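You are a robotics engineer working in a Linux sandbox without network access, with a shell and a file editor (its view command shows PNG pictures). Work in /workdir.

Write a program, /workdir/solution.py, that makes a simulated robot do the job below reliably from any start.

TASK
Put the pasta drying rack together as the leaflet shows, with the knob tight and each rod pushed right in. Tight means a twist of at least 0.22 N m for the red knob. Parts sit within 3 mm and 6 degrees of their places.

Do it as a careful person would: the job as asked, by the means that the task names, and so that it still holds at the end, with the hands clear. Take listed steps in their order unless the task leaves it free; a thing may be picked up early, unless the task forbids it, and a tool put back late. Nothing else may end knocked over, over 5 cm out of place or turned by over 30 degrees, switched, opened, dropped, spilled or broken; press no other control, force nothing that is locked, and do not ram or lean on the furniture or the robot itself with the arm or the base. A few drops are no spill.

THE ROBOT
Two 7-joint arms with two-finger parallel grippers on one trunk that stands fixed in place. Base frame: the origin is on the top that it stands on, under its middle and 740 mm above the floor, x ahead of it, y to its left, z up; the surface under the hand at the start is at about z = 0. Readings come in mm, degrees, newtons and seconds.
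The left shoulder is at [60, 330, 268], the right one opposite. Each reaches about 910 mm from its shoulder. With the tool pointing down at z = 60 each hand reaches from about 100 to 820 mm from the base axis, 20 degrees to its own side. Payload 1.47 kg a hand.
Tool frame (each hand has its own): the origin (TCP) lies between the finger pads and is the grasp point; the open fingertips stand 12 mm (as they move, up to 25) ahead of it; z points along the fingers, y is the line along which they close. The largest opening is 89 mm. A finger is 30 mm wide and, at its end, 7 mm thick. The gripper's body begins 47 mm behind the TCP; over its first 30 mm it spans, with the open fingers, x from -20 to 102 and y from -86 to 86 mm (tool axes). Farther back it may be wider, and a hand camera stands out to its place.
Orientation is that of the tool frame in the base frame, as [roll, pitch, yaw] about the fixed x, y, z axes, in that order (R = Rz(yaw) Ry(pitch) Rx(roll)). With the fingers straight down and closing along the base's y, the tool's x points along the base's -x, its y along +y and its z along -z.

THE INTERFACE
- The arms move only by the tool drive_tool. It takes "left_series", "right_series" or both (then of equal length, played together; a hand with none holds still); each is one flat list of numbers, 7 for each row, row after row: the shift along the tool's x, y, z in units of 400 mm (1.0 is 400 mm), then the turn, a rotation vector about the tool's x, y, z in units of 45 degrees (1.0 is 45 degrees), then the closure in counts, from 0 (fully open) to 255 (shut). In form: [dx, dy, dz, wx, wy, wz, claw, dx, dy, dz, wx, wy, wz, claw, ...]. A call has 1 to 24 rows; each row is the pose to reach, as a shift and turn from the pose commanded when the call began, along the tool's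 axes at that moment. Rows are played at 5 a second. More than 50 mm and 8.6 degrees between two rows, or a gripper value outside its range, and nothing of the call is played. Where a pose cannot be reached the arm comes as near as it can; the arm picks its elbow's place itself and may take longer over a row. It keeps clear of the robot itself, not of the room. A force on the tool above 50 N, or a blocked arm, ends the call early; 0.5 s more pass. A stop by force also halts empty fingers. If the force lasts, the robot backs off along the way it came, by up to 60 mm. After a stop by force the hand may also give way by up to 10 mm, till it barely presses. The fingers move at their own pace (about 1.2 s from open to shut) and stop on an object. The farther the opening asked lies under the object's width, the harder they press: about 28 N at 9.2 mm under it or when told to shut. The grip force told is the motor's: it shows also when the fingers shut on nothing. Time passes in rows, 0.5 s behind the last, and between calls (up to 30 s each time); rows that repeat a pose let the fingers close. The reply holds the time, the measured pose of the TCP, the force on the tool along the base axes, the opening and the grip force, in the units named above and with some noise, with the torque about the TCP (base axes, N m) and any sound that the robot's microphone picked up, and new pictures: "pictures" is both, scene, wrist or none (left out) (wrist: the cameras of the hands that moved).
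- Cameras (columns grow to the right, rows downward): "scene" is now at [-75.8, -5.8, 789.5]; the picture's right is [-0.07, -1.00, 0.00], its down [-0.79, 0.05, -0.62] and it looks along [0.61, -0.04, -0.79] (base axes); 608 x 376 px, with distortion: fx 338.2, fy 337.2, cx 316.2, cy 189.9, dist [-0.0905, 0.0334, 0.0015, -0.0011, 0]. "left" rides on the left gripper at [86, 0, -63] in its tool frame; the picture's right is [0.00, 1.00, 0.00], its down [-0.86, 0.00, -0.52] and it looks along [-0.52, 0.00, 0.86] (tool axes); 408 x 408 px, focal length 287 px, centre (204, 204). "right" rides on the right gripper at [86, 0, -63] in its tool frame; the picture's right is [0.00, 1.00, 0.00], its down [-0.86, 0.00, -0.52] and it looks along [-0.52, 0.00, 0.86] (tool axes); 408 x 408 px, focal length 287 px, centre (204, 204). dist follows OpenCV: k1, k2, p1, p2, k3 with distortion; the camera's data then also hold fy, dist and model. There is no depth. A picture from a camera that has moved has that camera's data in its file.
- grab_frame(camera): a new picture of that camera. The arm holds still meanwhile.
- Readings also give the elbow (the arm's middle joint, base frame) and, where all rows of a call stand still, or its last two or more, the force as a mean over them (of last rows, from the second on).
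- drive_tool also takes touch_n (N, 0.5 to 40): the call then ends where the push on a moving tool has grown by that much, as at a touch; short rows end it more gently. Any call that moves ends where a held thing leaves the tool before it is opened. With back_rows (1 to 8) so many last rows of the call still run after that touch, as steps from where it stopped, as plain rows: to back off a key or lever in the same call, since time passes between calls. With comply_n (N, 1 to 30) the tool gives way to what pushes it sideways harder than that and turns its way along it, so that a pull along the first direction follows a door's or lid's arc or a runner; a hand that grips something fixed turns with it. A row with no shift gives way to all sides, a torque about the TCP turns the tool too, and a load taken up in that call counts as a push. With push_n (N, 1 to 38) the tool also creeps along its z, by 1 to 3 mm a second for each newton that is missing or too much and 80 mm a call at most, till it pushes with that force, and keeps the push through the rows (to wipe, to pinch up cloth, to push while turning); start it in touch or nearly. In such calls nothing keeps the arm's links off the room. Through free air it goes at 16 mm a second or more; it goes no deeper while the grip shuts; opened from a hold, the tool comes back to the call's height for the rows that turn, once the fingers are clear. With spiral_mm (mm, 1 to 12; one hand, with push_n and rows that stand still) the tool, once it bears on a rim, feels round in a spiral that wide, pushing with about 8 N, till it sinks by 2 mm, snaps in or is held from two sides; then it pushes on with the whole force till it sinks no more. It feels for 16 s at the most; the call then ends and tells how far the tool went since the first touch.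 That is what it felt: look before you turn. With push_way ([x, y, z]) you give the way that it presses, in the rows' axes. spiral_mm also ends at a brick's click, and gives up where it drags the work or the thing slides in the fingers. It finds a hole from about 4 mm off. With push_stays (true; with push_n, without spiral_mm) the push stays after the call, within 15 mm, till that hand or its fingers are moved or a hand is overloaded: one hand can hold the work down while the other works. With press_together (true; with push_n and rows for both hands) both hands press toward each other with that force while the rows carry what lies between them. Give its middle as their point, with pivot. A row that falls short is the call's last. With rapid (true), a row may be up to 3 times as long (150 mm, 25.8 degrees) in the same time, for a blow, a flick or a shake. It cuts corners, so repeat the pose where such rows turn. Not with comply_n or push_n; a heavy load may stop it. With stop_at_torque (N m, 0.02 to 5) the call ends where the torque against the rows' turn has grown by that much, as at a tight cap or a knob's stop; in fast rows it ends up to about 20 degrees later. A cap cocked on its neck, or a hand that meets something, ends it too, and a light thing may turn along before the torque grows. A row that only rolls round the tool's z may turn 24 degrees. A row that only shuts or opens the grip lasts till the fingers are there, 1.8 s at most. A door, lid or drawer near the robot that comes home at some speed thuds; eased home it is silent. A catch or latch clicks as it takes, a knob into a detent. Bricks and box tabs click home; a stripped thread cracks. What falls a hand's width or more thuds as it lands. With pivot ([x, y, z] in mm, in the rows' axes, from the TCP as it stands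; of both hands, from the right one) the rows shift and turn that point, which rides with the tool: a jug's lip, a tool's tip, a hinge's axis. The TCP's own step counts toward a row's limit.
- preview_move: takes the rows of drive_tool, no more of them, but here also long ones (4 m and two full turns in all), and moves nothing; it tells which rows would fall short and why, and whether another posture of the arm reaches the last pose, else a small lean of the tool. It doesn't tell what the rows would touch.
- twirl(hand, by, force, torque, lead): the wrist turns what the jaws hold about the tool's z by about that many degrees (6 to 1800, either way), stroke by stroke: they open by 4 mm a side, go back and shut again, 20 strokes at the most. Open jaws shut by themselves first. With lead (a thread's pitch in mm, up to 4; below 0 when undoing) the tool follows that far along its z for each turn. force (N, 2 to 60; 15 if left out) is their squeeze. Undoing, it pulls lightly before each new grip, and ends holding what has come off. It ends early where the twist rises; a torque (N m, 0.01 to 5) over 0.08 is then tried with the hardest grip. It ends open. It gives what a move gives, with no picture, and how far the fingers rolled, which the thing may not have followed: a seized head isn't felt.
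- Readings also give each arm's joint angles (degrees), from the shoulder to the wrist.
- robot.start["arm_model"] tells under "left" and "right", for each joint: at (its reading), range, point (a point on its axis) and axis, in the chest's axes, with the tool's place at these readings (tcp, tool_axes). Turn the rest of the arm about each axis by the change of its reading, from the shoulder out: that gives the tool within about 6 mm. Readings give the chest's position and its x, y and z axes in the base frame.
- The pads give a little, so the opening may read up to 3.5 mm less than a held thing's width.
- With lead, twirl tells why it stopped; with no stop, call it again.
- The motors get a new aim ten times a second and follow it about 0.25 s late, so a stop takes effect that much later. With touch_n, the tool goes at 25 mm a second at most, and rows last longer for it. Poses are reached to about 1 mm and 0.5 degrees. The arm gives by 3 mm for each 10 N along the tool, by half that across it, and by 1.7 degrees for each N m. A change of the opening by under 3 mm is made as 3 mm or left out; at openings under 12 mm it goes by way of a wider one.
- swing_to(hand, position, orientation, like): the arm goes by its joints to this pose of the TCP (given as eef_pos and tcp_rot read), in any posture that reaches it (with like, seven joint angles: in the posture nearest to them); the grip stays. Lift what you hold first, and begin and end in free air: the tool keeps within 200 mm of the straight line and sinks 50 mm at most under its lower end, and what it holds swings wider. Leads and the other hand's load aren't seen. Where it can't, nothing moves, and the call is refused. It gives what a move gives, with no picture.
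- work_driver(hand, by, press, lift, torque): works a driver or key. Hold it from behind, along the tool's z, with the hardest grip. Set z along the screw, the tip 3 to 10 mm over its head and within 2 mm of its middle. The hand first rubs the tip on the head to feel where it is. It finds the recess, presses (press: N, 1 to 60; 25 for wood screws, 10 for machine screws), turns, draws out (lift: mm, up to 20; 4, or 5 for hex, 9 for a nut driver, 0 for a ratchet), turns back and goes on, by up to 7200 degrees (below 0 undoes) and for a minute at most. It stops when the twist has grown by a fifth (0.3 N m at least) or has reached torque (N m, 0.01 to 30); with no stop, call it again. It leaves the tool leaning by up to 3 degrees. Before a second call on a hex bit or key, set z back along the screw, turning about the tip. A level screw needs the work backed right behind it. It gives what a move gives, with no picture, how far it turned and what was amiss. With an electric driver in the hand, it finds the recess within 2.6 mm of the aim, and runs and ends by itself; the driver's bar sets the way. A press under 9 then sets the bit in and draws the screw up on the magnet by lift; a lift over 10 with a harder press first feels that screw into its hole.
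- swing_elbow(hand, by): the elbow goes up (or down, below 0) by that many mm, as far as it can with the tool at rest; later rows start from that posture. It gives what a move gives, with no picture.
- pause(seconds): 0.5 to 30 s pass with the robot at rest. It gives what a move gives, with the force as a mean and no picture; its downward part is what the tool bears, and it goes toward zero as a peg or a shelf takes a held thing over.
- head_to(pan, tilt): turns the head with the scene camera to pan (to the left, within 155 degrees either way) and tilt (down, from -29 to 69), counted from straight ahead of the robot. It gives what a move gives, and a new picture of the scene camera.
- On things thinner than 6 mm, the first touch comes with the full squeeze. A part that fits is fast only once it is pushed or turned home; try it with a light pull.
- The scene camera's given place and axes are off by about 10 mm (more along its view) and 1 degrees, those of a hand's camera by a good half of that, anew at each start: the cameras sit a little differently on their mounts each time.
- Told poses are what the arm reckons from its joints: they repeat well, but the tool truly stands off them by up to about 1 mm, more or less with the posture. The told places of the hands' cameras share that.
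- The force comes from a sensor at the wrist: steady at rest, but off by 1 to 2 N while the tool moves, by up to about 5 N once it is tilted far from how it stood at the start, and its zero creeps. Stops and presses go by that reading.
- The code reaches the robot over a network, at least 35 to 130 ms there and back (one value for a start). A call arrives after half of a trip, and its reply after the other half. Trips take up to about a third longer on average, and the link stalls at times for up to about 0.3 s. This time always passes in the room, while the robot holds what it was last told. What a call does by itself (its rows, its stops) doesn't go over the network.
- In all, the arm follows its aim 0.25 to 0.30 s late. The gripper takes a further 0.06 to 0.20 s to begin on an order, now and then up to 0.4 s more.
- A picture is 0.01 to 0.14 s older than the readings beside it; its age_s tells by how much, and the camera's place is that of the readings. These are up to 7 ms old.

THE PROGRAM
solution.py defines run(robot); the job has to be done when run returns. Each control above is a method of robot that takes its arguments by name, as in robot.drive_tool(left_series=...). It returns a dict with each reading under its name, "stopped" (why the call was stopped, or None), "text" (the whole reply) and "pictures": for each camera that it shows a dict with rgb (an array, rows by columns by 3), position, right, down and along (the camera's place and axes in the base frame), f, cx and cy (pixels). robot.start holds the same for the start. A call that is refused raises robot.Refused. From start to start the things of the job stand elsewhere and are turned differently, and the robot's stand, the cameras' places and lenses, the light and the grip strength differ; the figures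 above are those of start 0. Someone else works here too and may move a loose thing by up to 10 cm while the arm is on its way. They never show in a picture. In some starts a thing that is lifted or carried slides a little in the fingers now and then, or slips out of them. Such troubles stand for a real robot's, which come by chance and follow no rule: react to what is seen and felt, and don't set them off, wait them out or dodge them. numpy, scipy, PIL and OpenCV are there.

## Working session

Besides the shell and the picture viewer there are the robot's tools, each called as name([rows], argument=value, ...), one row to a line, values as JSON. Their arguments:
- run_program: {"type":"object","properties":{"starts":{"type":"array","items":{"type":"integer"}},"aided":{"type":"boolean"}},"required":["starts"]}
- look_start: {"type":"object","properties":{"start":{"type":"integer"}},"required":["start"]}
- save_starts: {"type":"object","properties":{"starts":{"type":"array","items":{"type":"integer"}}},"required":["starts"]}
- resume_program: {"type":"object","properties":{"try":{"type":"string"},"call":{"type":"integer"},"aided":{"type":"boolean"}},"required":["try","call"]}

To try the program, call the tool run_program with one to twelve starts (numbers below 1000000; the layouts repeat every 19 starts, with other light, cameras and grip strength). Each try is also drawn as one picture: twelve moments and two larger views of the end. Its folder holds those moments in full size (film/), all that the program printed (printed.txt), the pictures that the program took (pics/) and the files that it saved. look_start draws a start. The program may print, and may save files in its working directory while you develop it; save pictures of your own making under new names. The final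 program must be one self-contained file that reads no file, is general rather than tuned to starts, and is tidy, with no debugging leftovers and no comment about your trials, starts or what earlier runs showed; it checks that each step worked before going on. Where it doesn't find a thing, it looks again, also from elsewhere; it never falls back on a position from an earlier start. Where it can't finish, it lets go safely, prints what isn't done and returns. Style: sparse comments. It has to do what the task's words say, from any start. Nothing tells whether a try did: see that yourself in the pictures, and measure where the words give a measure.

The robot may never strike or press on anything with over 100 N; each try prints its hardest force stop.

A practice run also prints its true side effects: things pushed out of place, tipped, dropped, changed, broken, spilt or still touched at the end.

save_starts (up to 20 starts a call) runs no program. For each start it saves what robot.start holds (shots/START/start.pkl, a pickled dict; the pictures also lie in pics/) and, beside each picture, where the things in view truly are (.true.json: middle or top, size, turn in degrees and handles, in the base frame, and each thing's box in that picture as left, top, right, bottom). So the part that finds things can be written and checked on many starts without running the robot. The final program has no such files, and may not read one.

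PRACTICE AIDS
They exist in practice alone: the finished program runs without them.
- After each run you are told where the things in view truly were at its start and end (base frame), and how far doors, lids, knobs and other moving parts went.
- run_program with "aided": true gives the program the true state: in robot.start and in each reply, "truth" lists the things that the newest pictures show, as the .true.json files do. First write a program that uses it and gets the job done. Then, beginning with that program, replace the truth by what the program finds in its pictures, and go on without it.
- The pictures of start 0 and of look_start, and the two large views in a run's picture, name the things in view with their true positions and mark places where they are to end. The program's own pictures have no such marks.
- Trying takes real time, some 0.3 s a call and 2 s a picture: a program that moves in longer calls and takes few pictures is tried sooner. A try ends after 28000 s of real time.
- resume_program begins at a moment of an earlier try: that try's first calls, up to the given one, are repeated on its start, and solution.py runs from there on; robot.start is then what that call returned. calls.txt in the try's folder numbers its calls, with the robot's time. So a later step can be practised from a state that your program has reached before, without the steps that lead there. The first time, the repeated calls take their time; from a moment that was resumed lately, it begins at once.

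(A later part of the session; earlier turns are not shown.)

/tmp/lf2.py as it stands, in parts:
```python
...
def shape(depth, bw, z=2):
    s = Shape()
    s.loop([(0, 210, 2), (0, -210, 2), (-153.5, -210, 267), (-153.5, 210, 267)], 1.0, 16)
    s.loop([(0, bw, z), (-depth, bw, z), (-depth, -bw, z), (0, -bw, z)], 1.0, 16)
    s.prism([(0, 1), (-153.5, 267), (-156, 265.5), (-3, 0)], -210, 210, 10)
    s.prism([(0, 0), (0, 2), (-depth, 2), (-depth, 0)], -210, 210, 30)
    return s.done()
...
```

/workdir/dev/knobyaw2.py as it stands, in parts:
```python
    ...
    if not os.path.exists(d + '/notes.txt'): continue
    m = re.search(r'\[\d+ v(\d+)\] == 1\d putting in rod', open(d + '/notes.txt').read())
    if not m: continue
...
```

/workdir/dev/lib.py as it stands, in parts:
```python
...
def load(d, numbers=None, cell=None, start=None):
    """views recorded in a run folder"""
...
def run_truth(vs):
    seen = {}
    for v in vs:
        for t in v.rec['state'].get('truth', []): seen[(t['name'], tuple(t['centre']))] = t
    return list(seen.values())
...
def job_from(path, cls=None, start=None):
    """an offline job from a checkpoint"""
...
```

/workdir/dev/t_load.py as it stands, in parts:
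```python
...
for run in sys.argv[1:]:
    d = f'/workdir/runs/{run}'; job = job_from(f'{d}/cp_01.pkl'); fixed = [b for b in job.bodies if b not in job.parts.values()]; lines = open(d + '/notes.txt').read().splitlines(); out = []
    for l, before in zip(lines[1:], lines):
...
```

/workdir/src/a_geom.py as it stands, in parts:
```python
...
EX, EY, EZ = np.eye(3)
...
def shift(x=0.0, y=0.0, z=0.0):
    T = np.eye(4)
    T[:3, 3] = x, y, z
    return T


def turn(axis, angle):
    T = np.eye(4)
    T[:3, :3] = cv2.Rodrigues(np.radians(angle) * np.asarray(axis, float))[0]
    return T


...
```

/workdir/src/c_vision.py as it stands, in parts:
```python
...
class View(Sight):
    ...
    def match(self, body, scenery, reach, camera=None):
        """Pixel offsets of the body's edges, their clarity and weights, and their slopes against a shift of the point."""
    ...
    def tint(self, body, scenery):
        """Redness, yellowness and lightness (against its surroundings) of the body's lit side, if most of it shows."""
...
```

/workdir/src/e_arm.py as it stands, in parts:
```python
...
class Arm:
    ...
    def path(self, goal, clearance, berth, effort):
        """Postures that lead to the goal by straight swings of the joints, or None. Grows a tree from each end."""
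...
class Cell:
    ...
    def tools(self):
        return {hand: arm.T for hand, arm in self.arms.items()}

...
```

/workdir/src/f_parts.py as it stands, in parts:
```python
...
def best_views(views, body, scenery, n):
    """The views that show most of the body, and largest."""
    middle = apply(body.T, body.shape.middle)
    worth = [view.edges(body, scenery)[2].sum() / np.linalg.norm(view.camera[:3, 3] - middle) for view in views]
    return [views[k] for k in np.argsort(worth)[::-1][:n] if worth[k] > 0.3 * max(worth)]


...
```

```bash
cd /workdir; cat src/c_vision.py; cat dev/t_col.py
```

```text
# ---------------------------------------------------------------- seeing

Support = namedtuple('Support', 'share visible')


class Sight:
    """A camera's pose and lens, and where the robot stands in its way."""

    def __init__(self, lens, camera, hand, tools, screens, balls):
        self.camera, self.hand, self.tools, self.screens, self.balls = camera, hand, tools, screens, balls
        self.focal = np.array([lens['f'], lens.get('fy', lens['f'])])
        self.centre = np.array([lens['cx'], lens['cy']]) - 0.5
        self.dist = np.array(lens.get('dist', np.zeros(5)), float)
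        self.size = np.array(np.shape(lens['rgb'])[1::-1])

    def project(self, points, camera=None):
        """Pixels of the points, and which of them fall inside the picture."""
        q = apply(inv(self.camera if camera is None else camera), points)
        xy = q[..., :2] / np.maximum(q[..., 2:], 1)
        r2 = (xy ** 2).sum(-1, keepdims=True)
        if self.dist.any():
            k1, k2, p1, p2, _ = self.dist
            skew = 2 * xy.prod(-1, keepdims=True) * [p1, p2] + (r2 + 2 * xy ** 2) * [p2, p1]
            xy = xy * (1 + k1 * r2 + k2 * r2 ** 2) + skew
        uv = self.centre + self.focal * xy
        return uv, (q[..., 2] > 20) & (r2[..., 0] < 2.5) & (uv > 3).all(-1) & (uv < self.size - 4).all(-1)

    def hidden(self, points, bodies, eye):
        hidden = np.zeros(len(points), bool)
        rays = points - eye
        length = np.linalg.norm(rays, axis=1)
        rays = rays / length[:, None]

        def crossed(centre, radius):
            along = np.clip(rays @ (centre - eye), 0, length)
            return np.linalg.norm(eye + along[:, None] * rays - centre, axis=1) < radius

        for shape, T in self.screens + [(b.shape, b.at(self.tools)) for b in bodies]:
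            near = ~hidden & crossed(apply(T, shape.middle), shape.radius)
            if near.any():
                hidden[near] = shape.hides(apply(inv(T), points[near]), apply(inv(T), eye))
        for ball in self.balls:
            if self.project(ball[:3])[1] or np.linalg.norm(ball[:3] - eye) < 8 * ball[3]:
                hidden |= crossed(ball[:3], ball[3])
        return hidden

    def edges(self, body, scenery, camera=None):
        """The body's edge samples that can be seen and told apart: points, directions, weights, numbers."""
        camera = self.camera if camera is None else camera
        T = body.at(self.tools)
        points, ways, weights, numbers = body.shape.samples(apply(inv(T), camera[:3, 3]))
        points, ways = apply(T, points), ways @ T[:3, :3].T
        uv, keep = self.project(points, camera)
        tangents = self.project(points + ways, camera)[0] - uv
        scale = np.linalg.norm(tangents, axis=1)
        keep &= scale > 0.2 * np.median(scale)
        keep[keep] = ~self.hidden(points[keep], [body] + [b for b in scenery if b is not body], camera[:3, 3])
        k = np.flatnonzero(keep)
        t = tangents[k] / scale[k, None]
        offsets = uv[k][:, None] - uv[k]
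        across = np.abs(offsets[..., 0] * t[:, 1, None] - offsets[..., 1] * t[:, 0, None])
        twin = (across < 2.2) & (np.abs(offsets).max(2) < 5) & (np.abs(t @ t.T) > 0.9) & (numbers[k][:, None] != numbers[k])
        return points[k], ways[k], weights[k] * np.where(twin.any(1), 0.15, 1), numbers[k]

    def sharpness(self, body, scenery, spot):
        """How well the body's edges round the spot would fix its place (an information matrix)."""
        points, ways, weights, numbers = self.edges(body, scenery)
        rays = points - self.camera[:3, 3]
        slopes = np.cross(rays, ways)
        slopes *= (self.focal[0] / np.linalg.norm(slopes, axis=1) / np.linalg.norm(rays, axis=1))[:, None]
        weights = weights * np.exp(-((points - spot) ** 2).sum(1) / 70 ** 2) / (0.4 + 0.04 * np.bincount(numbers)[numbers])
        return slopes.T @ (slopes * weights[:, None])


class View(Sight):
    """A picture, with its edges in light and in hue."""

    def __init__(self, picture, *where):
        super().__init__(picture, *where)
        self.rgb = np.asarray(picture['rgb'])
        image = cv2.GaussianBlur(self.rgb.astype(np.float32), (0, 0), 0.65)
        grey = image.mean(2)
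        hue = cv2.GaussianBlur((image - grey[..., None]) / (grey[..., None] + 12), (0, 0), 0.5)
        self.light = cv2.GaussianBlur(grey, (0, 0), 1.5) + 30
        self.gx, self.gy = (np.dstack([1.7 * cv2.Scharr(grey, -1, *d), 3 * self.light[..., None] * cv2.Scharr(hue, -1, *d)]) / 32
                            for d in ((1, 0), (0, 1)))
        grain = np.dstack([(self.gx ** 2 - self.gy ** 2).sum(2), 2 * (self.gx * self.gy).sum(2)])
        grain = cv2.GaussianBlur(grain, (0, 0), 0.6)
        # Edge direction as a doubled angle; the length nears 1 on any clear edge.
        self.grain = grain / (np.linalg.norm(grain, axis=2) + (0.06 * self.light) ** 2)[:, :, None]

    def nearest_edges(self, uv, tangents, reach):
        """For each sample: how far along its normal the picture's edge lies, and how clear that is."""
        normals = tangents[:, ::-1] * [-1, 1]
        steps = np.arange(-reach - 0.5, reach + 0.6, 0.5)
        gx = gy = 0
        for aside in (-1.2, 0, 1.2):
            at = ((uv + aside * tangents)[:, None] + steps[:, None] * normals[:, None]).astype(np.float32)
            gx = gx + cv2.remap(self.gx, at, None, cv2.INTER_CUBIC) / 3
            gy = gy + cv2.remap(self.gy, at, None, cv2.INTER_CUBIC) / 3
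        across = np.linalg.norm(gx * normals[:, 0, None, None] + gy * normals[:, 1, None, None], axis=2)
        along = np.linalg.norm(gx * tangents[:, 0, None, None] + gy * tangents[:, 1, None, None], axis=2)
        light = cv2.remap(self.light, uv[:, None].astype(np.float32), None, cv2.INTER_LINEAR)
        contrast = (np.maximum(across - along, 0) / np.maximum(light, 30))[:, 1:-1]
        peak = (across[:, 1:-1] >= across[:, :-2]) & (across[:, 1:-1] > across[:, 2:])
        clear = peak * contrast ** 2 / (contrast ** 2 + 0.03 ** 2)
        best = (clear * contrast ** 0.3 * np.exp(-(steps[1:-1] / reach) ** 2)).argmax(1)
        rows = np.arange(len(best))
        a, b, c = (across[rows, best + k] for k in range(3))
        fine = np.clip(0.25 * (a - c) / np.minimum(a - 2 * b + c, -1e-6), -0.5, 0.5)
        return steps[best + 1] + fine, clear[rows, best]

    def match(self, body, scenery, reach, camera=None):
        """Pixel offsets of the body's edges, their clarity and weights, and their slopes against a shift of the point."""
        camera = self.camera if camera is None else camera
        points, ways, weights, numbers = self.edges(body, scenery, camera)
        if len(points) < 4:
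            return None
        uv = self.project(points, camera)[0]
        tangents = self.project(points + 0.1 * ways, camera)[0] - uv
        tangents /= np.linalg.norm(tangents, axis=1)[:, None]
        offsets, clear = self.nearest_edges(uv, tangents, reach)
        normals = tangents[:, ::-1] * [-1, 1]
        slopes = np.column_stack([((self.project(points + 0.1 * e, camera)[0] - uv) * normals).sum(1) / 0.1 for e in np.eye(3)])
        return points, offsets, clear, weights, numbers, slopes

    def tint(self, body, scenery):
        """Redness, yellowness and lightness (against its surroundings) of the body's lit side, if most of it shows."""
        T = body.at(self.tools)
        points = apply(T, body.shape.skin[::len(body.shape.skin) // 300 + 1])
        uv, keep = self.project(points)
        keep[keep] = ~self.hidden(points[keep], [b for b in scenery if b is not body], self.camera[:3, 3])
        if keep.mean() < 0.5:
            return None
        inner = np.zeros(self.rgb.shape[:2], np.uint8)
        cv2.fillConvexPoly(inner, cv2.convexHull(np.round(uv[keep]).astype(np.int32)), 1)
        around = cv2.dilate(inner, np.ones((21, 21))) > cv2.dilate(inner, np.ones((5, 5)))
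        pixels = self.rgb[cv2.erode(inner, np.ones((3, 3))) > 0] + 1.0
        if len(pixels) < 12:
            return None
        r, g, b = np.log(np.median(pixels[pixels.sum(1) >= np.median(pixels.sum(1))], 0))
        return np.array([r - g, g - b, r - np.log(np.percentile(self.rgb[around, 0], 75) + 1.0)])


def hinge_of(body, T):
    """The frame that a body's doubt is given in: the tool's, its pivot if mounted, else upright at its middle."""
    return np.eye(4) if body.hand else T @ body.pivot if body.base else shift(*apply(T, body.shape.middle))


def swung(T, d, hinge):
    return hinge @ nudge(np.eye(4), d) @ inv(hinge) @ T


def twist_rows(slopes, arms, R):
    """Slopes against a shift and a turn, both given in the axes R."""
    return np.c_[slopes @ R, np.radians(np.cross(arms, slopes)) @ R]


def support(views, body, scenery, cameras=None):
    """The share of the body's visible edges that the pictures show, and how much edge is visible."""
    found = total = 0.0
    for k, view in enumerate(views):
        seen = view.match(body, scenery, 2, None if cameras is None else cameras[k])
        if seen:
            _, offsets, clear, weights, _, _ = seen
            found += (weights * clear * np.exp(-offsets ** 2)).sum()
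            total += weights.sum()
    return Support(found / (total + 4), total)


def fit(views, doubts, scenery, slacks=None, reaches=(4, 3, 2, 2), priors=None, mounts=None, starts=None):
    """Moves the bodies in doubts (body: six deviations) till their edges lie on the pictures' edges.

    A mounted body moves with its base, which comes before it. A slack (mm, degrees) lets a view's
    camera stand off its told pose; a list of starts for the cameras is left at their fitted poses.
    With mounts (hand: camera in the tool frame) those are corrected too. Returns each body's support."""
    bodies, given = list(doubts), priors or {}
    bases = [bodies.index(b.base) if b.base in doubts else None for b in bodies]
    slacks = [(0.3, 0.06)] * len(views) if slacks is None else slacks
    spread = np.concatenate([doubts[b] for b in bodies] + [np.repeat(s, 3) for s in slacks] + [np.repeat((8, 1), 3)] * 2)
    state, priors, hinges = np.zeros((len(spread) // 6, 6)), [], []
    for k, (body, base) in enumerate(zip(bodies, bases)):
        priors.append(given.get(body, body.T) if base is None else priors[base] @ body.seat)
        hinges.append(hinge_of(body, priors[k]))
        own = body.T if base is None else priors[base] @ body.place
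        state[k] = gap(inv(hinges[k]) @ own @ inv(priors[k]) @ hinges[k], np.eye(4))
    for j, camera in enumerate(starts or []):
        state[len(bodies) + j] = gap(camera, views[j].camera)

    def cameras():
        return [nudge(v.camera if mounts is None else v.tools[v.hand] @ nudge(mounts[v.hand], state[HANDS.index(v.hand) - 2]),
                      state[len(bodies) + j]) for j, v in enumerate(views)]

    for reach in reaches:
        rows, offsets, weights, groups = [], [], [], []
        for j, (view, camera) in enumerate(zip(views, cameras())):
            for k, body in enumerate(bodies):
                seen = view.match(body, scenery, reach, camera)
                if seen is None:
                    continue
                points, offset, clear, weight, numbers, slopes = seen
                J = np.zeros((len(points),) + state.shape)
                while k is not None:
                    hinge = view.tools[body.hand] if body.hand else hinges[k]
                    J[:, k] = twist_rows(slopes, points - apply(hinge, state[k, :3]), hinge[:3, :3])
                    k = bases[k]
                J[:, len(bodies) + j] = -twist_rows(slopes, points - camera[:3, 3], np.eye(3))
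                if mounts is not None:
                    J[:, HANDS.index(view.hand) - 2] = -twist_rows(slopes, points - camera[:3, 3], view.tools[view.hand][:3, :3])
                rows.append(J.reshape(len(points), -1))
                offsets.append(offset)
                weights.append(clear * weight)
                groups.append(numbers + 1000 * len(groups))
        if not rows:
            break
        J, offsets, weights = np.concatenate(rows), np.concatenate(offsets), np.concatenate(weights)
        groups = np.unique(np.concatenate(groups), return_inverse=True)[1]
        member = csr_matrix((np.ones(len(groups)), (groups, np.arange(len(groups)))))
        step, scale = np.zeros(state.size), reach / 4
        for _ in range(4):
            w = weights / (1 + ((offsets - J @ step) / scale) ** 2) ** 1.5 / scale ** 2
            # Each edge as a whole may seem shifted by a fraction of a pixel.
            shared, shared_offset = member @ (J * w[:, None]), member @ (w * offsets)
            share = 1 / (member @ w + 1 / 0.2 ** 2)
            H = J.T @ (J * w[:, None]) - shared.T @ (shared * share[:, None]) + np.diag(spread ** -2.0)
            step = np.linalg.solve(H, J.T @ (w * offsets) - shared.T @ (share * shared_offset) - state.ravel() / spread ** 2)
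        state += step.reshape(-1, 6)
        for k, (body, base) in enumerate(zip(bodies, bases)):
            T = swung(priors[k], state[k], hinges[k])
            body.T = T if base is None else body.base.T @ inv(priors[base]) @ T
    found = {body: support(views, body, scenery, cameras()) for body in bodies}
    if starts:
        starts[:] = cameras()
    if mounts is not None:
        for k, hand in enumerate(HANDS):
            mounts[hand] = nudge(mounts[hand], state[k - 2])
        for view in views:
            view.camera = view.tools[view.hand] @ mounts[view.hand]
    return found


def hunt(views, body, doubt, scenery, tries=3000, keep=4, riders=()):
    """Poses within the doubt where the edges of the body and its riders run roughly along the pictures', best first."""
    rng = np.random.default_rng(1)
    hinge, doubt = hinge_of(body, body.T), np.asarray(doubt, float)
    outlines = []
    for view in views:
        points, ways, weights, _ = map(np.concatenate, zip(*(view.edges(b, scenery) for b in (body, *riders))))
        k = rng.permutation(len(points))[:110 + 25 * len(riders)]
        outer = view.tools[body.hand] if body.hand else hinge
        if len(k) > 3:
            outlines.append((view, inv(outer) @ view.camera, apply(inv(outer), points[k]), ways[k] @ outer[:3, :3], weights[k]))
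    if not outlines:
        return [body.T]

    def rate(moves, blur):
        R = Rotation.from_rotvec(moves[:, 3:], degrees=True).as_matrix().transpose(0, 2, 1)
        total = -0.01 * ((moves / doubt) ** 2).sum(1) * sum(o[4].sum() for o in outlines) / 6
        for view, camera, points, ways, weights in outlines:
            moved = points @ R + moves[:, None, :3]
            uv = view.project(moved, camera)[0]
            t = view.project(moved + ways @ R, camera)[0] - uv
            grain = cv2.remap(cv2.GaussianBlur(view.grain, (0, 0), blur), uv.astype(np.float32), None, cv2.INTER_LINEAR)
            agree = (grain[..., 0] * (t[..., 1] ** 2 - t[..., 0] ** 2) - 2 * grain[..., 1] * t.prod(-1)) / ((t ** 2).sum(-1) + 1e-9)
            total += np.maximum(agree, -0.1) @ weights
        return total

    def distinct(moves, scores, n):
        lever = np.r_[np.ones(3), np.full(3, np.radians(body.shape.radius) / 2)]
        chosen = []
        for k in np.argsort(-scores)[:400]:
            if len(chosen) < n and all(np.linalg.norm((moves[k] - m) * lever) > 2.5 for m in chosen):
                chosen.append(moves[k])
        return np.array(chosen)

    moves = rng.uniform(-1.8, 1.8, (tries, 6)) * doubt
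    moves[0] = 0
    moves = distinct(moves, rate(moves, 2.5), 24)
    for blur, shrink in ((2.0, 0.35), (1.3, 0.18), (0.8, 0.08)):
        cloud = moves[:, None] + rng.normal(size=(len(moves), 50, 6)) * doubt * shrink * (np.arange(50) > 0)[:, None]
        scores = rate(cloud.reshape(-1, 6), blur).reshape(len(moves), -1)
        moves, scores = cloud[np.arange(len(moves)), scores.argmax(1)], scores.max(1)
    return [swung(body.T, d, hinge) for d in distinct(moves, scores, keep)]


def locate(views, body, doubt, scenery, slacks=None, tries=3000):
    """Searches the body's doubt and leaves it at the best fitting pose. Returns the share of its edges found."""
    prior, results = body.T, []
    for start in [prior] + hunt(views, body, doubt, scenery, tries):
        body.T = start
        score = fit(views, {body: doubt}, scenery, slacks, (3, 2, 2), {body: prior})[body].share
        results.append((score, body.T))
    score, body.T = max(results, key=lambda r: r[0])
    return score


class Ground:
    """The views' edges laid flat on a grid at any height over table and trays, to search for shapes."""

    def __init__(self, views, area, cell, scenery=(), trays=()):
        self.cell, self.levels = cell, {}
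        spans = [np.arange(low, high, cell) for low, high in zip(np.min(area, 0)[:2], np.max(area, 0)[:2])]
        self.points = np.dstack([*np.meshgrid(*spans, indexing='ij'), np.zeros((len(spans[0]), len(spans[1])))])
        self.points[..., 2] = floor_at(self.points, trays)
        coarse = self.points[::4, ::4] + 20 * EZ
        self.views = []
        for view in views:
            free = view.project(coarse)[1]
            free[free] = ~view.hidden(coarse[free], scenery, view.camera[:3, 3])
            free = cv2.resize(cv2.erode(free.astype(np.uint8), np.ones((3, 3))), self.points.shape[1::-1])
            if free.sum() > 50:
                i, j = np.nonzero(free)
                window = np.s_[i.min():i.max() + 2, j.min():j.max() + 2]
                self.views.append((view, window, free[window]))

    def level(self, z):
        if z not in self.levels:
            total, count = np.zeros(self.points.shape[:2] + (2,)), np.full(self.points.shape[:2], 1e-9)
            for view, window, free in self.views:
                uv, inside = view.project(self.points[window] + z * EZ)
                grain = cv2.remap(view.grain, uv.astype(np.float32), None, cv2.INTER_LINEAR)
                angle = np.arctan2(grain[..., 1], grain[..., 0]) / 2
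                normal = np.dstack([np.cos(angle), np.sin(angle)])
                dx, dy = np.gradient(view.project(self.points[window] * [1, 1, 0] + z * EZ)[0], axis=(0, 1))
                angle = 2 * np.arctan2((normal * dy).sum(2), (normal * dx).sum(2))
                weight = inside * free * np.abs(dx[..., 0] * dy[..., 1] - dx[..., 1] * dy[..., 0])
                total[window] += np.dstack([np.cos(angle), np.sin(angle)]) * (weight * np.linalg.norm(grain, axis=2))[..., None]
                count[window] += weight
            self.levels[z] = cv2.GaussianBlur((total / count[..., None]).astype(np.float32), (0, 0), 0.8)
        return self.levels[z]

    def scan(self, shape, rest, period, keep):
        """The best places for the shape lying as in rest, turned about the vertical: (score, pose)."""
        eye = apply(inv(rest), [0, 0, 3000])
        points, ways, weights, numbers = shape.samples(eye)
        seen = ~shape.hides(points, eye)
        points, ways = apply(rest, points), ways @ rest[:3, :3].T
        seen &= (weights > 0.55) & (np.abs(ways[:, 2]) < 0.6)
        points, ways, numbers = points[seen], ways[seen], numbers[seen]
        weights = np.bincount(numbers)[numbers] ** -0.3
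        heights = np.round(points[:, 2] / 5) * 5
        pad = int(np.linalg.norm(points[:, :2], axis=1).max() / self.cell) + 2
        m, n = self.points.shape[:2]
        best, best_yaw = np.full((m, n), -1.0, np.float32), np.zeros((m, n))
        layers = {z: np.pad(self.level(z), ((pad, pad), (pad, pad), (0, 0))).transpose(2, 0, 1).copy() for z in set(heights)}
        for yaw in np.linspace(0, period, max(1, int(np.radians(period) * pad / 1.6)), False):
            cells = np.round(apply(turn(EZ, yaw), points)[:, :2] / self.cell).astype(int) + pad
            angle = 2 * (np.arctan2(ways[:, 1], ways[:, 0]) + np.radians(yaw + 90))
            score = np.zeros((m, n), np.float32)
            for (i, j), z, a, w in zip(cells, heights, angle, weights / weights.sum()):
                for layer, factor in zip(layers[z], (np.cos(a), np.sin(a))):
                    cv2.scaleAdd(layer[i:i + m, j:j + n], w * factor, score, score)
            best_yaw[score > best] = yaw
            best = np.maximum(best, score)
        i, j = np.nonzero(best >= cv2.dilate(best, np.ones((9, 9))))
        order = np.argsort(-best[i, j])[:keep]
        return [(best[a, b], upright(*self.points[a, b], best_yaw[a, b]) @ rest) for a, b in zip(i[order], j[order])]


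def floor_at(points, trays):
    """The height of the table or tray under these points."""
    z = np.zeros(np.shape(points)[:-1])
    for tray in trays:
        z = np.where((np.abs(apply(inv(tray.T), points)[..., :2]) < TRAY_HALF).all(-1), TRAY_Z, z)
    return z
from lib import *
shapes={'notched foot':foot_shape(True),'arched foot':foot_shape(False),'rack post':post_shape(),'pale hub':hub_shape(0),'dark hub':hub_shape(45),
 'red collar':collar_shape(),'brass washer':washer_shape(),'red knob':knob_shape()}
for i in map(int,sys.argv[1:]):
    c,vs,TF=survey_data(i); tr=run_truth(vs); out={}
    line=f'{i:2d}'
    for t in tr:
        n=t['name']
        if n not in shapes: continue
        b=Body(n,shapes[n]); views=[vs[2],vs[7]] if n!='notched foot' else [vs[3],vs[4]]
        R=turn(EZ,t['yaw'])
        if n=='rack post': R=turn(EZ,t['yaw']+180)@turn(EX,-90)
        b.T=shift(*t['centre'])@R@shift(*-b.shape.middle)
        tilt=t.get('tilt',0) if n!='rack post' else 0
        if tilt>3:
            res=[]
            for a in range(0,360,45):
                b.T=shift(*t['centre'])@turn(turn(EZ,a)[:3,0],tilt)@R@shift(*-b.shape.middle)
                res.append((locate(views,b,(2,2,2,8,8,10),[],tries=800),b.T))
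            s,b.T=max(res,key=lambda r:r[0])
        else: s=locate(views,b,(1,1,1,1,1,2),[],tries=300)
        e=apply(b.T,b.shape.middle)-t['centre']
        sk=b.shape.skin; 
        col=np.median(views[0].colours(apply(b.T,sk),[b]),0); ref=np.median(views[0].rgb.reshape(-1,3),0)
        line+=f' |{n[:2]+n.split()[1][0]} {s:.2f} {np.abs(e).max():.1f}'+(f' t{tilt:.0f}/{lean(b.T):.0f}' if tilt>3 else '')
        out[n]=(b.T,[v.colours(apply(b.T,sk),[b]) for v in views],[np.median(v.rgb.reshape(-1,3),0) for v in views])
    print(line)
    pickle.dump(out,open(f'/tmp/ref{i}.pkl','wb'))
```

```bash
cd /workdir; cat src/h_survey.py; cat dev/lib.py; cat dev/t_find.py; ls runs | wc -l; ls runs/049_start96 | head -30
```

```text
# ---------------------------------------------------------------- the survey

def around(azimuth):
    return [azimuth + d for d in (0, 20, -20, 45, -45)]


class Survey(Cell):
    """Finds the things on the table and calibrates the hands' cameras on them."""

    def __init__(self, robot):
        super().__init__(robot)
        self.parts = {part.name: part for part in make_parts()}
        self.rods = [part for part in self.parts.values() if part.name.startswith('rod')]
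        self.leaflet, self.trays = Body('leaflet', leaflet_shape()), []

    @property
    def area(self):
        """Corners of the table's stretch in front of the leaflet."""
        return apply(self.leaflet.T, [(x, y, 0) for x in (-30, 490) for y in (-640, 640)])

    @property
    def ahead(self):
        return heading(self.leaflet.T[:3, 0])

    @property
    def enough(self):
        """The share of a part's edges that has to show; less after a mishap, in case the light is poor."""
        return max(0.52 - 0.02 * self.dither, 0.42)

    def add(self, body):
        if body not in self.bodies:
            self.bodies.append(body)

    def look_at(self, arm, target, distance, azimuths, tilts):
        """A picture of the target from the first azimuth and tilt, or as near to them as the arm gets."""
        ways = [(a, t) for a in azimuths for t in tilts]
        costs = [abs(wrap(a - azimuths[0])) / 40 + abs(t - tilts[0]) / 15 for a, t in ways]
        options = arm.postures([[gaze(target, distance, a, t)] for a, t in ways], costs, arm.room(other=[]), 20)
        try:
            arm.follow(options, alone=True)
        except Failed:
            return []
        return [self.look(arm.hand)]

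    def find_leaflet(self):
        for pan, tilt in ((0, 57), (0, 66), (-25, 57), (25, 57)):
            view = self.view(self.call('head_to', pan=pan, tilt=tilt)['pictures']['scene'])
            found = []
            for _, self.leaflet.T in Ground([view], [(-100, -500), (800, 500)], 8).scan(self.leaflet.shape, np.eye(4), 360, 4):
                found.append((locate([view], self.leaflet, (12, 12, 1, 0.1, 0.1, 2), [], [(8, 1)], 600), self.leaflet.T))
            score, self.leaflet.T = max(found, key=lambda f: f[0])
            note('leaflet', round(score, 2), self.leaflet.T[:3, 3])  #DEV
            if score > 0.6:
                return self.add(self.leaflet)
        raise Failed('the leaflet was not found')

    def measure_leaflet(self):
        """The upper arms pass close over the leaflet's stand, so a hand's camera tells where exactly it is."""
        middle, rough = apply(self.leaflet.T, (-77, 0, 134)), self.leaflet.T
        views = self.look_at(self.arms['left'], middle, 400, around(self.ahead + 180), (35, 20, 50))
        score = locate(views, self.leaflet, (12, 12, 0.5, 0.1, 0.1, 1.2), [], tries=3000)
        note(f'leaflet close {score:.2f}', gap(self.leaflet.T, rough))  #DEV
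        if score < 0.5:
            self.leaflet.T = rough

    def overview(self, arm, across, from_behind):
        target = apply(self.leaflet.T, (260 if from_behind else 210, across, 0))
        tilts = (8, 20, -5, -20) if from_behind else (15, 30, 45)
        return self.look_at(arm, target, 400, around(self.ahead + 180 * from_behind), tilts)

    def calibrate(self, views):
        """Takes pictures of the notched foot from several sides and corrects the cameras' mounts by them."""
        foot, close = self.parts['notched foot'], []
        for view in views[::-1]:
            if search(foot, [view], Ground([view], self.area, 3, [self.leaflet]), [self.leaflet], (6, 0.5), 3):
                break
        else:
            return None
        self.add(foot)
        for arm in self.arms.values():
            for distance, azimuth, tilts in ((300, 0, (30, 45)), (220, 90, (45, 30, 55)), (270, 180, (30, 15, 45, 0))):
                close += self.look_at(arm, foot.T[:3, 3], distance, around(self.ahead - arm.chain.side * azimuth), tilts)
        rough, starts = foot.T, []
        for view in close:
            foot.T = rough
            locate([view], foot, (7, 7, 5, 0.5, 0.5, 1), self.bodies, tries=2000)
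            starts.append(rough @ inv(foot.T) @ view.camera)
        foot.T, mounts = rough, dict(self.mounts)
        flat = {foot: upright(*rough[:2, 3], 0, heading(rough[:3, 0]))}
        fit(close, {foot: (8, 8, 0.7, 0.1, 0.1, 3)}, self.bodies, [(0.4, 0.08)] * len(close), (3, 2, 2, 2), flat, mounts, starts)
        good = [view.hand for view, camera in zip(close, starts)
                if support([view], foot, self.bodies, [camera]).share > self.enough and apart(camera @ inv(view.camera) @ foot.T, foot.T)[0] < 2 + self.dither]
        note('calibration', np.array([(support([v], foot, self.bodies, [c]).share, apart(c @ inv(v.camera) @ foot.T, foot.T)[0]) for v, c in zip(close, starts)]).T.ravel())  #DEV
        if len(good) < len(close) or min(good.count(hand) for hand in HANDS) < 2:
            return None
        self.mounts = mounts
        for view in views:
            view.camera = view.tools[view.hand] @ mounts[view.hand]
        return close

    def find_trays(self, views):
        found = []
        for _, T in Ground(views, self.area, 6, [self.leaflet]).scan(tray_shape(), np.eye(4), 180, 5):
            tray = Body('tray', tray_shape(), T)
            found.append((locate(views, tray, (5, 5, 0.5, 0.1, 0.1, 1.5), [self.leaflet], tries=400), tray))
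        self.trays = [tray for score, tray in sorted(found, key=lambda f: -f[0])[:2] if score > 0.65]
        self.bodies += self.trays

    def find_row(self, views):
        """Finds the rods' rails, then a rod in each of their slots."""
        row = Body('row', row_shape())
        row.T = Ground(views, self.area, 4, [self.leaflet]).scan(row.shape, np.eye(4), 180, 1)[0][1]
        if locate(views, row, (4, 4, 0.5, 0.1, 0.1, 1), [], tries=400) < 0.4:
            return
        slots = []
        for y in np.r_[ROD_ROW[0] - 38, ROD_ROW, ROD_ROW[-1] + 38]:
            rod = Body('rod', self.rods[0].shape, row.T @ shift(0, y, 27) @ turn(EY, 90))
            near = best_views(views, rod, self.bodies, 3)
            slots.append((locate(near, rod, (3, 3, 0.5, 0.3, 0.3, 0.7), self.bodies, tries=300), rod.T))
        first = int(np.argmax([sum(score for score, _ in slots[k:k + 8]) for k in range(3)]))
        note('slots', [round(score, 2) for score, _ in slots])  #DEV
        self.add(Body('rails', props_shape((-42, 42), 4.5, 145, 29), row.T @ shift(y=38 * (first - 1))))
        for rod, (score, T) in zip(self.rods, slots[first:]):
            if score > 0.45:
                rod.T = T
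                self.add(rod)

    def find_parts(self, views):
        grounds = {cell: Ground(views, self.area, cell, [self.leaflet], self.trays) for cell in (2, 3)}
        for part in self.parts.values():
            if part not in self.bodies and part not in self.rods:
                score = search(part, views, grounds[3 if part.shape.radius > 100 else 2], self.bodies)
                note(part.name, round(score, 2))  #DEV
                if score:
                    self.add(part)

    def add_props(self):
        """The cradle and the pedestal stay behind on the tray when their parts are taken."""
        post, washer = self.parts['post'], self.parts['washer']
        if post in self.bodies and post.T[2, 3] > 31:
            self.add(Body('cradle', props_shape((50, 133), 6, 21, 38), upright(*post.T[:2, 3], 0, heading(post.T[:3, 2]))))
        if washer in self.bodies and washer.T[2, 3] > 15:
            self.add(Body('pedestal', props_shape((0,), 6, 6, 18), upright(*washer.T[:2, 3], 0)))

    def survey(self):
        self.bodies = []
        self.find_leaflet()
        views = [view for across in (300, 0) for arm in self.arms.values() for view in self.overview(arm, arm.chain.side * across, False)]
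        for _ in range(3):
            close = self.calibrate(views)
            if close:
                break
            views += [view for arm in self.arms.values() for view in self.overview(arm, 0, False)]
        else:
            raise Failed('the cameras could not be calibrated on the notched foot')
        views += close + [view for arm in self.arms.values() for view in self.overview(arm, arm.chain.side * 300, True)]
        self.find_trays(views)
        self.find_row(views)
        self.find_parts(views)
        doubts = {body: (2, 2, 1.5, 1, 1, 1.5) for body in self.bodies if body in self.parts.values() and body not in self.rods}
        doubts.update({tray: (2, 2, 0.5, 0.05, 0.05, 0.5) for tray in self.trays})
        fit(views, doubts, self.bodies, [(0.4, 0.08)] * len(views), (2, 2), mounts=self.mounts)
        self.add_props()
        self.measure_leaflet()

    def eye_for(self, spot):
        return min(self.arms.values(), key=lambda a: np.linalg.norm(a.chain.shoulder - spot) + 500 * (a.load is not None))

    def look_closely(self, part, views):
        """Adds two views from across the part's length, which tell its height and tilt. Returns whether it is there."""
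        middle, across, others = apply(part.T, part.shape.middle), heading(part.T[:3, 2]) + 90, [b for b in self.bodies if b is not part]
        for azimuth in (across, across + 180):
            views += self.look_at(self.eye_for(middle), middle, 260, around(azimuth), (35, 20, 50))
        near = best_views(views, part, others, 4)
        rough = part.T  #DEV
        score = locate(near, part, (4, 4, 5, 5, 5, 5), others, [(0.7, 0.12)] * len(near))
        note(f' closely {score:.2f}', gap(part.T, rough))  #DEV
        if part.slender:
            part.T = part.T @ turn(EZ, heading(-part.T[2, :3]))
        return score > self.enough + 0.08 and not runs_on(near, part, others)

    def find_again(self, part):
        """Looks for a part round its last known place, then all over the table."""
        spots = [] if part.T is None else [apply(part.T, part.shape.middle) * [1, 1, 0]]
        spots += [apply(self.leaflet.T, (x, y, 0)) for x in (310, 110) for y in (-150, 150, -420, 420)]
        loose, views = [body for body in self.bodies if body.seat is None], []
        for spot in spots:
            arm = self.eye_for(spot)
            outward = heading(spot - arm.chain.shoulder)
            views += self.look_at(arm, spot, 330, around(outward), (20, 35, 50))
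            views += self.look_at(arm, spot, 330, around(outward + 180), (15, 0, -15, -30))
            score = search(part, views, Ground(views, [spot - 260, spot + 260], 2, loose, self.trays), self.bodies)
            note(f'find {part.name} at', spot, f'{score:.2f}', *([part.T[:3, 3], part.T[:3, 2]] if score else []))  #DEV
            if score and self.look_closely(part, views):
                return self.add(part)
        raise Failed(f'the {part.name} was not found')
"""from lib import *  : loads all of src into this namespace, with helpers for offline work"""
import glob, pickle, sys, json, time, os
for _f in sorted(glob.glob('/workdir/src/[a-y]_*.py')):
    exec(compile(open(_f).read(), _f, 'exec'))
np.set_printoptions(precision=2, suppress=True, linewidth=200)
note = print
class FakeRobot:
    class Refused(Exception): pass
    def __init__(s, start): s.start = start
def shot(i): return pickle.load(open(f'/workdir/shots/{i}/start.pkl', 'rb'))
def truth(i):
    seen = {}
    for c in ['scene', 'left', 'right']:
        for t in json.load(open(f'/workdir/shots/{i}/pics/000_{c}.true.json'))['things']: seen[(t['name'], tuple(t['centre']))] = t
    return list(seen.values())
def paint(view, bodies, scenery=(), sc=2, camera=None):
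    im = cv2.resize(np.ascontiguousarray(view.rgb[..., ::-1]), None, fx=sc, fy=sc, interpolation=cv2.INTER_CUBIC)
    for k, b in enumerate(bodies):
        P = view.edges(b, scenery, camera)[0]
        for p in (view.project(P, camera)[0] + .5) * sc - .5: cv2.circle(im, tuple(np.round(p * 8).astype(int)), 8, [(0, 255, 0), (255, 255, 0), (255, 0, 255), (0, 255, 255)][k % 4], -1, cv2.LINE_AA, 3)
    return im
def mosaic(ims, cols, out='/tmp/s.png'):
    h = max(i.shape[0] for i in ims); w = max(i.shape[1] for i in ims)
    W = np.zeros(((len(ims) + cols - 1) // cols * h, cols * w, 3), np.uint8)
    for k, im in enumerate(ims): W[k // cols * h:k // cols * h + im.shape[0], k % cols * w:k % cols * w + im.shape[1]] = im
    cv2.imwrite(out, W)
def rundir(i):
    return sorted(d for d in glob.glob(f'/workdir/runs/00[678]_start{i}'))[-1]
def load(d, numbers=None, cell=None, start=None):
    """views recorded in a run folder"""
    out = []
    for f in sorted(glob.glob(d + '/v*.pkl')):
        n = int(f[-7:-4])
        if numbers is not None and n not in numbers: continue
        r = pickle.load(open(f, 'rb'))
        if cell is None:
            cell = Cell(FakeRobot(shot(int(d.split('start')[-1].split('_')[0].strip('/')) % 19) if start is None else start))
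        cell.state.update(r['state']); cell.mounts.update(r['mounts'])
        v = cell.view(r['picture'], r['hand']); v.rec = r; v.number = n; out.append(v)
    return cell, out
def bgr(v): return np.ascontiguousarray(v.rgb[..., ::-1])
def run_truth(vs):
    seen = {}
    for v in vs:
        for t in v.rec['state'].get('truth', []): seen[(t['name'], tuple(t['centre']))] = t
    return list(seen.values())
def survey_data(i):
    c,vs=load(rundir(i)); m,T=pickle.load(open(f'/workdir/dev/cache/cal{i}.pkl','rb'))
    c.mounts.update(m)
    for v in vs[1:]: v.camera=v.tools[v.hand]@m[v.hand]
    return c,vs,T
def ortho(v,xs,ys,z):
    P=np.dstack([*np.meshgrid(xs,ys,indexing='ij'),np.full((len(xs),len(ys)),z)])
    uv,ins=v.project(P)
    return cv2.remap(bgr(v),uv.astype(np.float32),None,cv2.INTER_CUBIC)*ins[...,None].astype(np.uint8)
def job_from(path, cls=None, start=None):
    """an offline job from a checkpoint"""
    ns = globals()
    if 'restore' not in ns:
        src = open('/workdir/dev/rec.py').read()
        exec(src[src.index('_PROPS ='):src.index('class _Enough')], ns); ns['_calls'] = [0]
    d = pickle.load(open(path, 'rb'))
    n = int(path.split('start')[-1].split('/')[0].split('_')[0]) % 19
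    return restore(cls or Builder, FakeRobot({**shot(n), **d['state']}), d)
"""t_find.py run : replays the first search after each loss, against the truth"""
from lib import *
import lib, re
lib.note=print if os.environ.get('RO') else lambda *a:None
N={'post':'rack post','collar':'red collar','washer':'brass washer','knob':'red knob'}
for d in sorted(glob.glob('/workdir/runs/'+sys.argv[1])):
    cp=None
    for l in open(d+'/notes.txt'):
        m=re.match(r'\[(\d+) v(\d+)\] MISHAP',l)
        if m: cp=m[1]
        m=re.match(r'\[\d+ v(\d+)\] find (.*) at \[(.*?)\] (\d\.\d\d)',l)
        if not m or not cp or sys.argv[2] not in m[2]: continue
        n,name,spot=int(m[1]),m[2],np.array(m[3].split(),float)
        job=job_from(f'{d}/cp_m{cp}.pkl'); cp=None; part=job.parts[name]
        _,vs=load(d,(n-2,n-1),job)
        for nm,T,h in vs[-1].rec['bodies']:
            if nm in job.parts: job.parts[nm].T=T
        t0=time.process_time()
        s=search(part,vs,Ground(vs,[spot-260,spot+260],2,[b for b in job.bodies if b.seat is None],job.trays),job.bodies)
        p=apply(part.T,part.shape.middle); tr=[t for v in vs for t in v.rec['state']['truth'] if t['name']==('drying rod' if 'rod' in name else N.get(name,name))]
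        e=min((p-t['centre'] for t in tr),key=np.linalg.norm) if tr else None
        print(d[-2:],n,name,m[4],f'{s:.2f}',*([p.round(),'err',e.round()] if s else []),f'{time.process_time()-t0:.0f}s',flush=True)
139
calls.txt
cp_00.pkl
cp_01.pkl
cp_m131.pkl
cp_m164.pkl
cp_m196.pkl
cp_m229.pkl
cp_m263.pkl
cp_m65.pkl
cp_m98.pkl
film
film.png
log.txt
notes.txt
pics
printed.txt
solution.py
swings.pkl
v000.pkl
v001.pkl
v002.pkl
v003.pkl
v004.pkl
v005.pkl
v006.pkl
v007.pkl
v008.pkl
v009.pkl
v010.pkl
v011.pkl
```

```bash
cd /workdir/dev; cat rec.py | head -120; ls ../runs | tr '\n' ' ' | cut -c1-2500; df -h /workdir | tail -1
```

```text
# ---- development recorder
import pickle as _pk, time as _time, base64 as _b64, zlib as _zl
np.set_printoptions(precision=2, suppress=True, linewidth=200)
def note(*a): print(f'[{_calls[0]} v{_count[0]}]', *a, file=open('notes.txt', 'a'))
_view = Cell.view
_count = [0]; _calls = [0]; _last = [None]
def _rec_view(self, picture, hand=None):
    v = _view(self, picture, hand)
    v.truth = self.state.get('truth', []); v.number = _count[0]; _count[0] += 1
    _pk.dump(dict(picture=picture, hand=hand, state={k: x for k, x in self.state.items() if k not in ('pictures', 'text')}, mounts=dict(self.mounts),
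                  bodies=[(b.name, b.T, b.hand) for b in self.bodies]), open(f'v{v.number:03d}.pkl', 'wb'))
    return v
Cell.view = _rec_view
_call = Cell.call
def _rec_call(self, name, **k):
    _calls[0] += 1
    try: r = _call(self, name, **k)
    except self.robot.Refused as e:
        _calls[0] -= 1; _count.append(0)
        note('REFUSED', name, str(e)[:200])
        _pk.dump(dict(name=name, args=k, state={a: x for a, x in self.state.items() if a not in ('pictures', 'text', 'truth')}), open(f'ref_{len(_count) - 1:02d}.pkl', 'wb'))
        raise
    for line in r['text'].splitlines():
        if 'sound' in line or 'heard' in line or (line.startswith('stopped') and 'as much as was asked' not in line): note('   !', name, line[:200])
    if name == 'swing_to': _pk.dump(dict(args=k, before=_last[0]), open('swings.pkl', 'ab'))
    _last[0] = {a: x for a, x in self.state.items() if a not in ('pictures', 'text', 'truth', 'arm_model')}
    open('log.txt', 'a').write(f"{_calls[0]} {name} {({a: b for a, b in k.items() if 'series' not in a})} v{_count[0]}\n{r['text']}\n")
    return r
Cell.call = _rec_call
_PROPS = {'leaflet': leaflet_shape, 'tray': tray_shape, 'rails': lambda: props_shape((-42, 42), 4.5, 145, 29),
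          'cradle': lambda: props_shape((50, 133), 6, 21, 38), 'pedestal': lambda: props_shape((0,), 6, 6, 18)}
def _plain(x): return isinstance(x, (int, float, str, bool, np.ndarray, type(None))) or isinstance(x, (list, tuple)) and not hasattr(x, '_fields') and all(map(_plain, x))
def checkpoint(job, name):
    d = dict(calls=_calls[0], mounts=job.mounts, claws={h: a.claw for h, a in job.arms.items()},
             state={k: x for k, x in job.state.items() if k not in ('pictures', 'text', 'truth')},
             bodies=[(b.name, {k: x for k, x in vars(b).items() if _plain(x) and k not in ('rests', 'twins', 'grasps', 'flips')} | {'base': b.base and b.base.name}) for b in job.bodies],
             steps=[(s[0].__name__, *s[1:]) for s in job.done], filled={k: r.name for k, r in job.filled.items()})
    _pk.dump(d, open(f'cp_{name}.pkl', 'wb'))
def restore(cls, robot, d):
    class R:
        start = {**d['state'], **robot.start}
        def __getattr__(s, k): return getattr(robot, k)
    job = cls(R()); job.mounts = d['mounts']; _calls[0] = d['calls']
    for h, a in job.arms.items(): a.claw = d['claws'][h]
    old = {}
    for name, v in d['bodies']:
        b = job.parts.get(name) or (job.leaflet if name == 'leaflet' else Body(name, _PROPS[name]()))
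        vars(b).update(v); job.bodies.append(b); b.base = job.parts.get(b.base)
        if 'T' in v: old[b] = vars(b).pop('T')
        if name == 'tray': job.trays.append(b)
    for b, T in old.items(): b.place = T if b.base is None else inv(old[b.base]) @ T
    if 'steps' in d:
        job.done = {(getattr(job, s[0]), *s[1:]) for s in d['steps']}; job.filled = {k: job.parts[n] for k, n in d['filled'].items()}
    else:
        job.done = {s for _, s in [p for p in job.pending() if 'pushing' not in p[0]][:d['extra'].get('done', 1)]}
        job.filled = {k: r for k, (h, B) in enumerate(BORES) for r in job.rods if r.base is job.parts[h] and np.allclose(r.seat, B @ DROOP)}
    return job
_N = {'post': 'rack post', 'collar': 'red collar', 'washer': 'brass washer', 'knob': 'red knob'}
def truth_of(job, name):
    return [t for t in job.state.get('truth', []) if t['name'] == ('drying rod' if name.startswith('rod') else _N.get(name, name))]
def guarded(job, f):
    try: f()
    except Exception:
        checkpoint(job, 'crash'); raise

class _Enough(BaseException): pass
_t0 = _time.time()
def dev_job(job): return job if CP is None else restore(Builder, job.robot, CP)
def begin(job, name):
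    n = len(job.done)
    note('==', n, name, f"t={job.state['t']:.0f} real={_time.time() - _t0:.0f} cpu={_time.process_time():.0f} rss={__import__('resource').getrusage(0).ru_maxrss >> 10}")
    if not job.dither: checkpoint(job, f'{n:02d}')
    if n >= LAST:
        job.clear_away = lambda: None
        raise _Enough
def mishap_note(job):
    import traceback, sys
    e = sys.exc_info()[1]
    note('MISHAP', repr(e), '|', job.state.get('stopped'), '|', ' < '.join(f.name for f in traceback.extract_tb(e.__traceback__)[::-1]))
    checkpoint(job, f'm{_calls[0]}')
_run = run
def run(robot):
    try: _run(robot)
    except _Enough: pass
    except Exception:
        import traceback
        note(traceback.format_exc()); raise

# drop test: lets go of a carried part at a random moment
_act = Arm.act; _drop = {}
def _drop_act(self, name, **k):
    part = self.load
    if DROP and part:
        rng = _drop.setdefault('rng', np.random.default_rng(int(abs(self.cell.robot.start['left_eef_pos'][0]) * 1000) + int(_t0)))
        if part.name not in _drop: _drop[part.name] = int(rng.integers(2, 8)) if rng.uniform() < DROP * (0.7 if 'foot' in part.name else 1) else -1
        _drop[part.name] -= 1
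        if _drop[part.name] == 0:
            note('DROPPING', part.name, 'from', part.at(self.cell.tools)[:3, 3])
            for claw in (int(255 * max(1 - (self.width + 12) / OPEN, 0)), 255):
                self.cell.call('drive_tool', **{f'{self.hand}_series': [0, 0, 0, 0, 0, 0, claw] * 2})
            self.check_hold()
    return _act(self, name, **k)
Arm.act = _drop_act

def pressed(job, pair, outs): pass
def true_rods(job, views):
    T = [t for v in views for t in getattr(v, 'truth', [])]; out = []
    for rod in job.filled.values():
        h = [t for t in T if t['name'] == rod.base.name]; c = [t for t in T if t['name'] == 'drying rod' and np.linalg.norm(t['centre'] - rod.T[:3, 3]) < 15]
        if not (h and c): out.append([np.nan] * 3); continue
        v = np.subtract(c[-1]['centre'], h[-1]['centre']); a = np.radians(wrap(heading(v) - h[-1]['yaw'] - FIRST_BORE[rod.base.name], 90)); r = np.hypot(*v[:2])
        out.append([r * np.cos(a) - 89, r * np.sin(a), v[2] + 6])
    if T: note('  true proud', np.array(out)[:, 0], 'askew', np.array(out)[:, 1], 'z', np.array(out)[:, 2], 'yaw err', np.array([wrap(heading(job.parts[n].T[:3, 0]) - t['yaw'], 90) for n in FIRST_BORE for t in [t for t in T if t['name'] == n][-1:]]))
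002_start0 003_start0 004_start2 005_start2 006_start1 006_start13 007_start0 007_start10 007_start11 007_start12 007_start2 007_start3 007_start4 007_start5 007_start6 007_start7 007_start8 007_start9 008_start14 008_start15 008_start16 008_start17 008_start18 009_start13 009_start2 009_start9 010_start2 011_start2 012_start2 013_start2 014_start2 015_start2 016_start2 017_start2 018_start2 019_start2 020_start2 021_start2 022_start2 023_start2 024_start2 025_start2 026_start2 027_start11 027_start2 028_start11 029_start11 030_start2 031_start2 032_start2 033_start0 034_start0 034_start11 034_start13 034_start9 035_start19 035_start20 035_start22 035_start23 035_start24 035_start25 035_start26 035_start27 036_start29 036_start30 036_start31 036_start33 036_start34 036_start35 036_start36 036_start37 037_start38 037_start39 037_start40 037_start41 037_start42 037_start43 037_start44 037_start45 037_start46 038_start47 038_start48 038_start49 038_start50 038_start51 038_start52 038_start53 038_start54 038_start55 038_start56 039_start51 040_start51 041_start51 042_start51 043_start57 043_start58 043_start59 043_start60 043_start61 043_start62 043_start63 043_start64 043_start65 043_start70 044_start60 045_start60 046_start60 047_start66 047_start67 047_start68 047_start69 047_start71 047_start72 047_start73 047_start74 047_start75 047_start89 048_start68 048_start76 048_start77 048_start78 048_start79 048_start80 048_start81 048_start82 048_start83 048_start84 048_start85 049_start108 049_start86 049_start87 049_start88 049_start90 049_start91 049_start92 049_start93 049_start94 049_start95 049_start96 
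/dev/vda        252G   15G   67G  19% /
```

```bash
cd /workdir/dev; cat > t_tint.py <<'E'
"""collects the tints of all parts in all survey views"""
from lib import *
import lib, re
lib.note=lambda *a:None
out=[]
ds=[d for d in sorted(glob.glob('/workdir/runs/0[34]*')) if os.path.exists(d+'/cp_01.pkl') and os.path.exists(d+'/v012.pkl') and d[14:17]>='035']
for d in ds[int(sys.argv[1])::2]:
    try:
        job=job_from(d+'/cp_01.pkl')
    except Exception as e: print(d,repr(e)); continue
    m=[re.match(r'\[\d+ v(\d+)\] == 1 ',l) for l in open(d+'/notes.txt')]; m=[x for x in m if x]
    if not m: continue
    mounts=dict(job.mounts)
    _,vs=load(d,range(1,int(m[0][1])),job)
    vs=[v for v in vs if v.hand]
    for v in vs: v.camera=v.tools[v.hand]@mounts[v.hand]
    tr=run_truth(vs)
    for name in ('pale hub','dark hub','collar','knob','washer','post','arched foot'):
        p=job.parts[name]
        if p.T is None:
            t=[t for t in tr if t['name']==name]
            if not t: print(d,name,'missing'); continue
            p.T=shift(*t[0]['centre'])@turn(EZ,t[0]['yaw'])@shift(*-p.shape.middle); print(d,name,'from truth')
        others=[b for b in job.bodies if b is not p]
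        near=best_views(vs,p,others,3)
        for v in vs:
            t=v.tint(p,others)
            if t is not None: out.append((d[14:],name,v.number,v.hand,v in near,t))
pickle.dump(out,open(f'/tmp/tint{sys.argv[1]}.pkl','wb'))
E
export OMP_NUM_THREADS=1; time (python3 t_tint.py 0 & python3 t_tint.py 1; wait)
python3 - <<'E'
import pickle,numpy as np
np.set_printoptions(precision=2,suppress=True,linewidth=200)
o=pickle.load(open('/tmp/tint0.pkl','rb'))+pickle.load(open('/tmp/tint1.pkl','rb'))
for name in ('pale hub','dark hub','collar','knob','washer','post','arched foot'):
    T=np.array([x[5] for x in o if x[1]==name and x[4]])
    print(name,len(T),'r-y',np.percentile(T[:,0]-T[:,1],[0,2,50,98,100]),'light',np.percentile(T[:,2],[0,2,50,98,100]))
for x in o:
    if x[0]=='049_start96' and 'hub' in x[1]: print(x)
E
```

```text
/workdir/runs/049_start96 dark hub missing
pale hub 202 r-y [-0.29 -0.2  -0.12  0.    0.05] light [-0.93 -0.36  0.06  0.27  0.34]
dark hub 224 r-y [-0.06 -0.02  0.06  0.16  0.17] light [-1.22 -1.05 -0.69 -0.44 -0.34]
collar 214 r-y [0.23 0.28 0.48 0.63 0.68] light [-0.82 -0.48 -0.07  0.18  0.32]
knob 212 r-y [0.26 0.35 0.52 0.67 0.79] light [-0.73 -0.59 -0.08  0.15  0.22]
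washer 218 r-y [-0.79 -0.67 -0.5   0.01  0.19] light [-0.68 -0.55 -0.03  0.28  0.38]
post 223 r-y [-0.34 -0.22 -0.13 -0.05  0.05] light [0.01 0.03 0.17 0.35 0.39]
arched foot 228 r-y [-0.34 -0.23 -0.14 -0.07  0.04] light [0.04 0.1  0.24 0.43 0.56]
('049_start96', 'pale hub', 2, 'right', True, array([-0.1 , -0.01, -0.65]))
('049_start96', 'pale hub', 4, 'right', False, array([-0.15, -0.05, -0.54]))
('049_start96', 'pale hub', 6, 'left', True, array([ 0.34,  0.34, -0.93]))
('049_start96', 'pale hub', 12, 'right', True, array([-0.02,  0.07, -0.65]))
real	0m35.698s
user	1m3.139s
sys	0m1.688s
```

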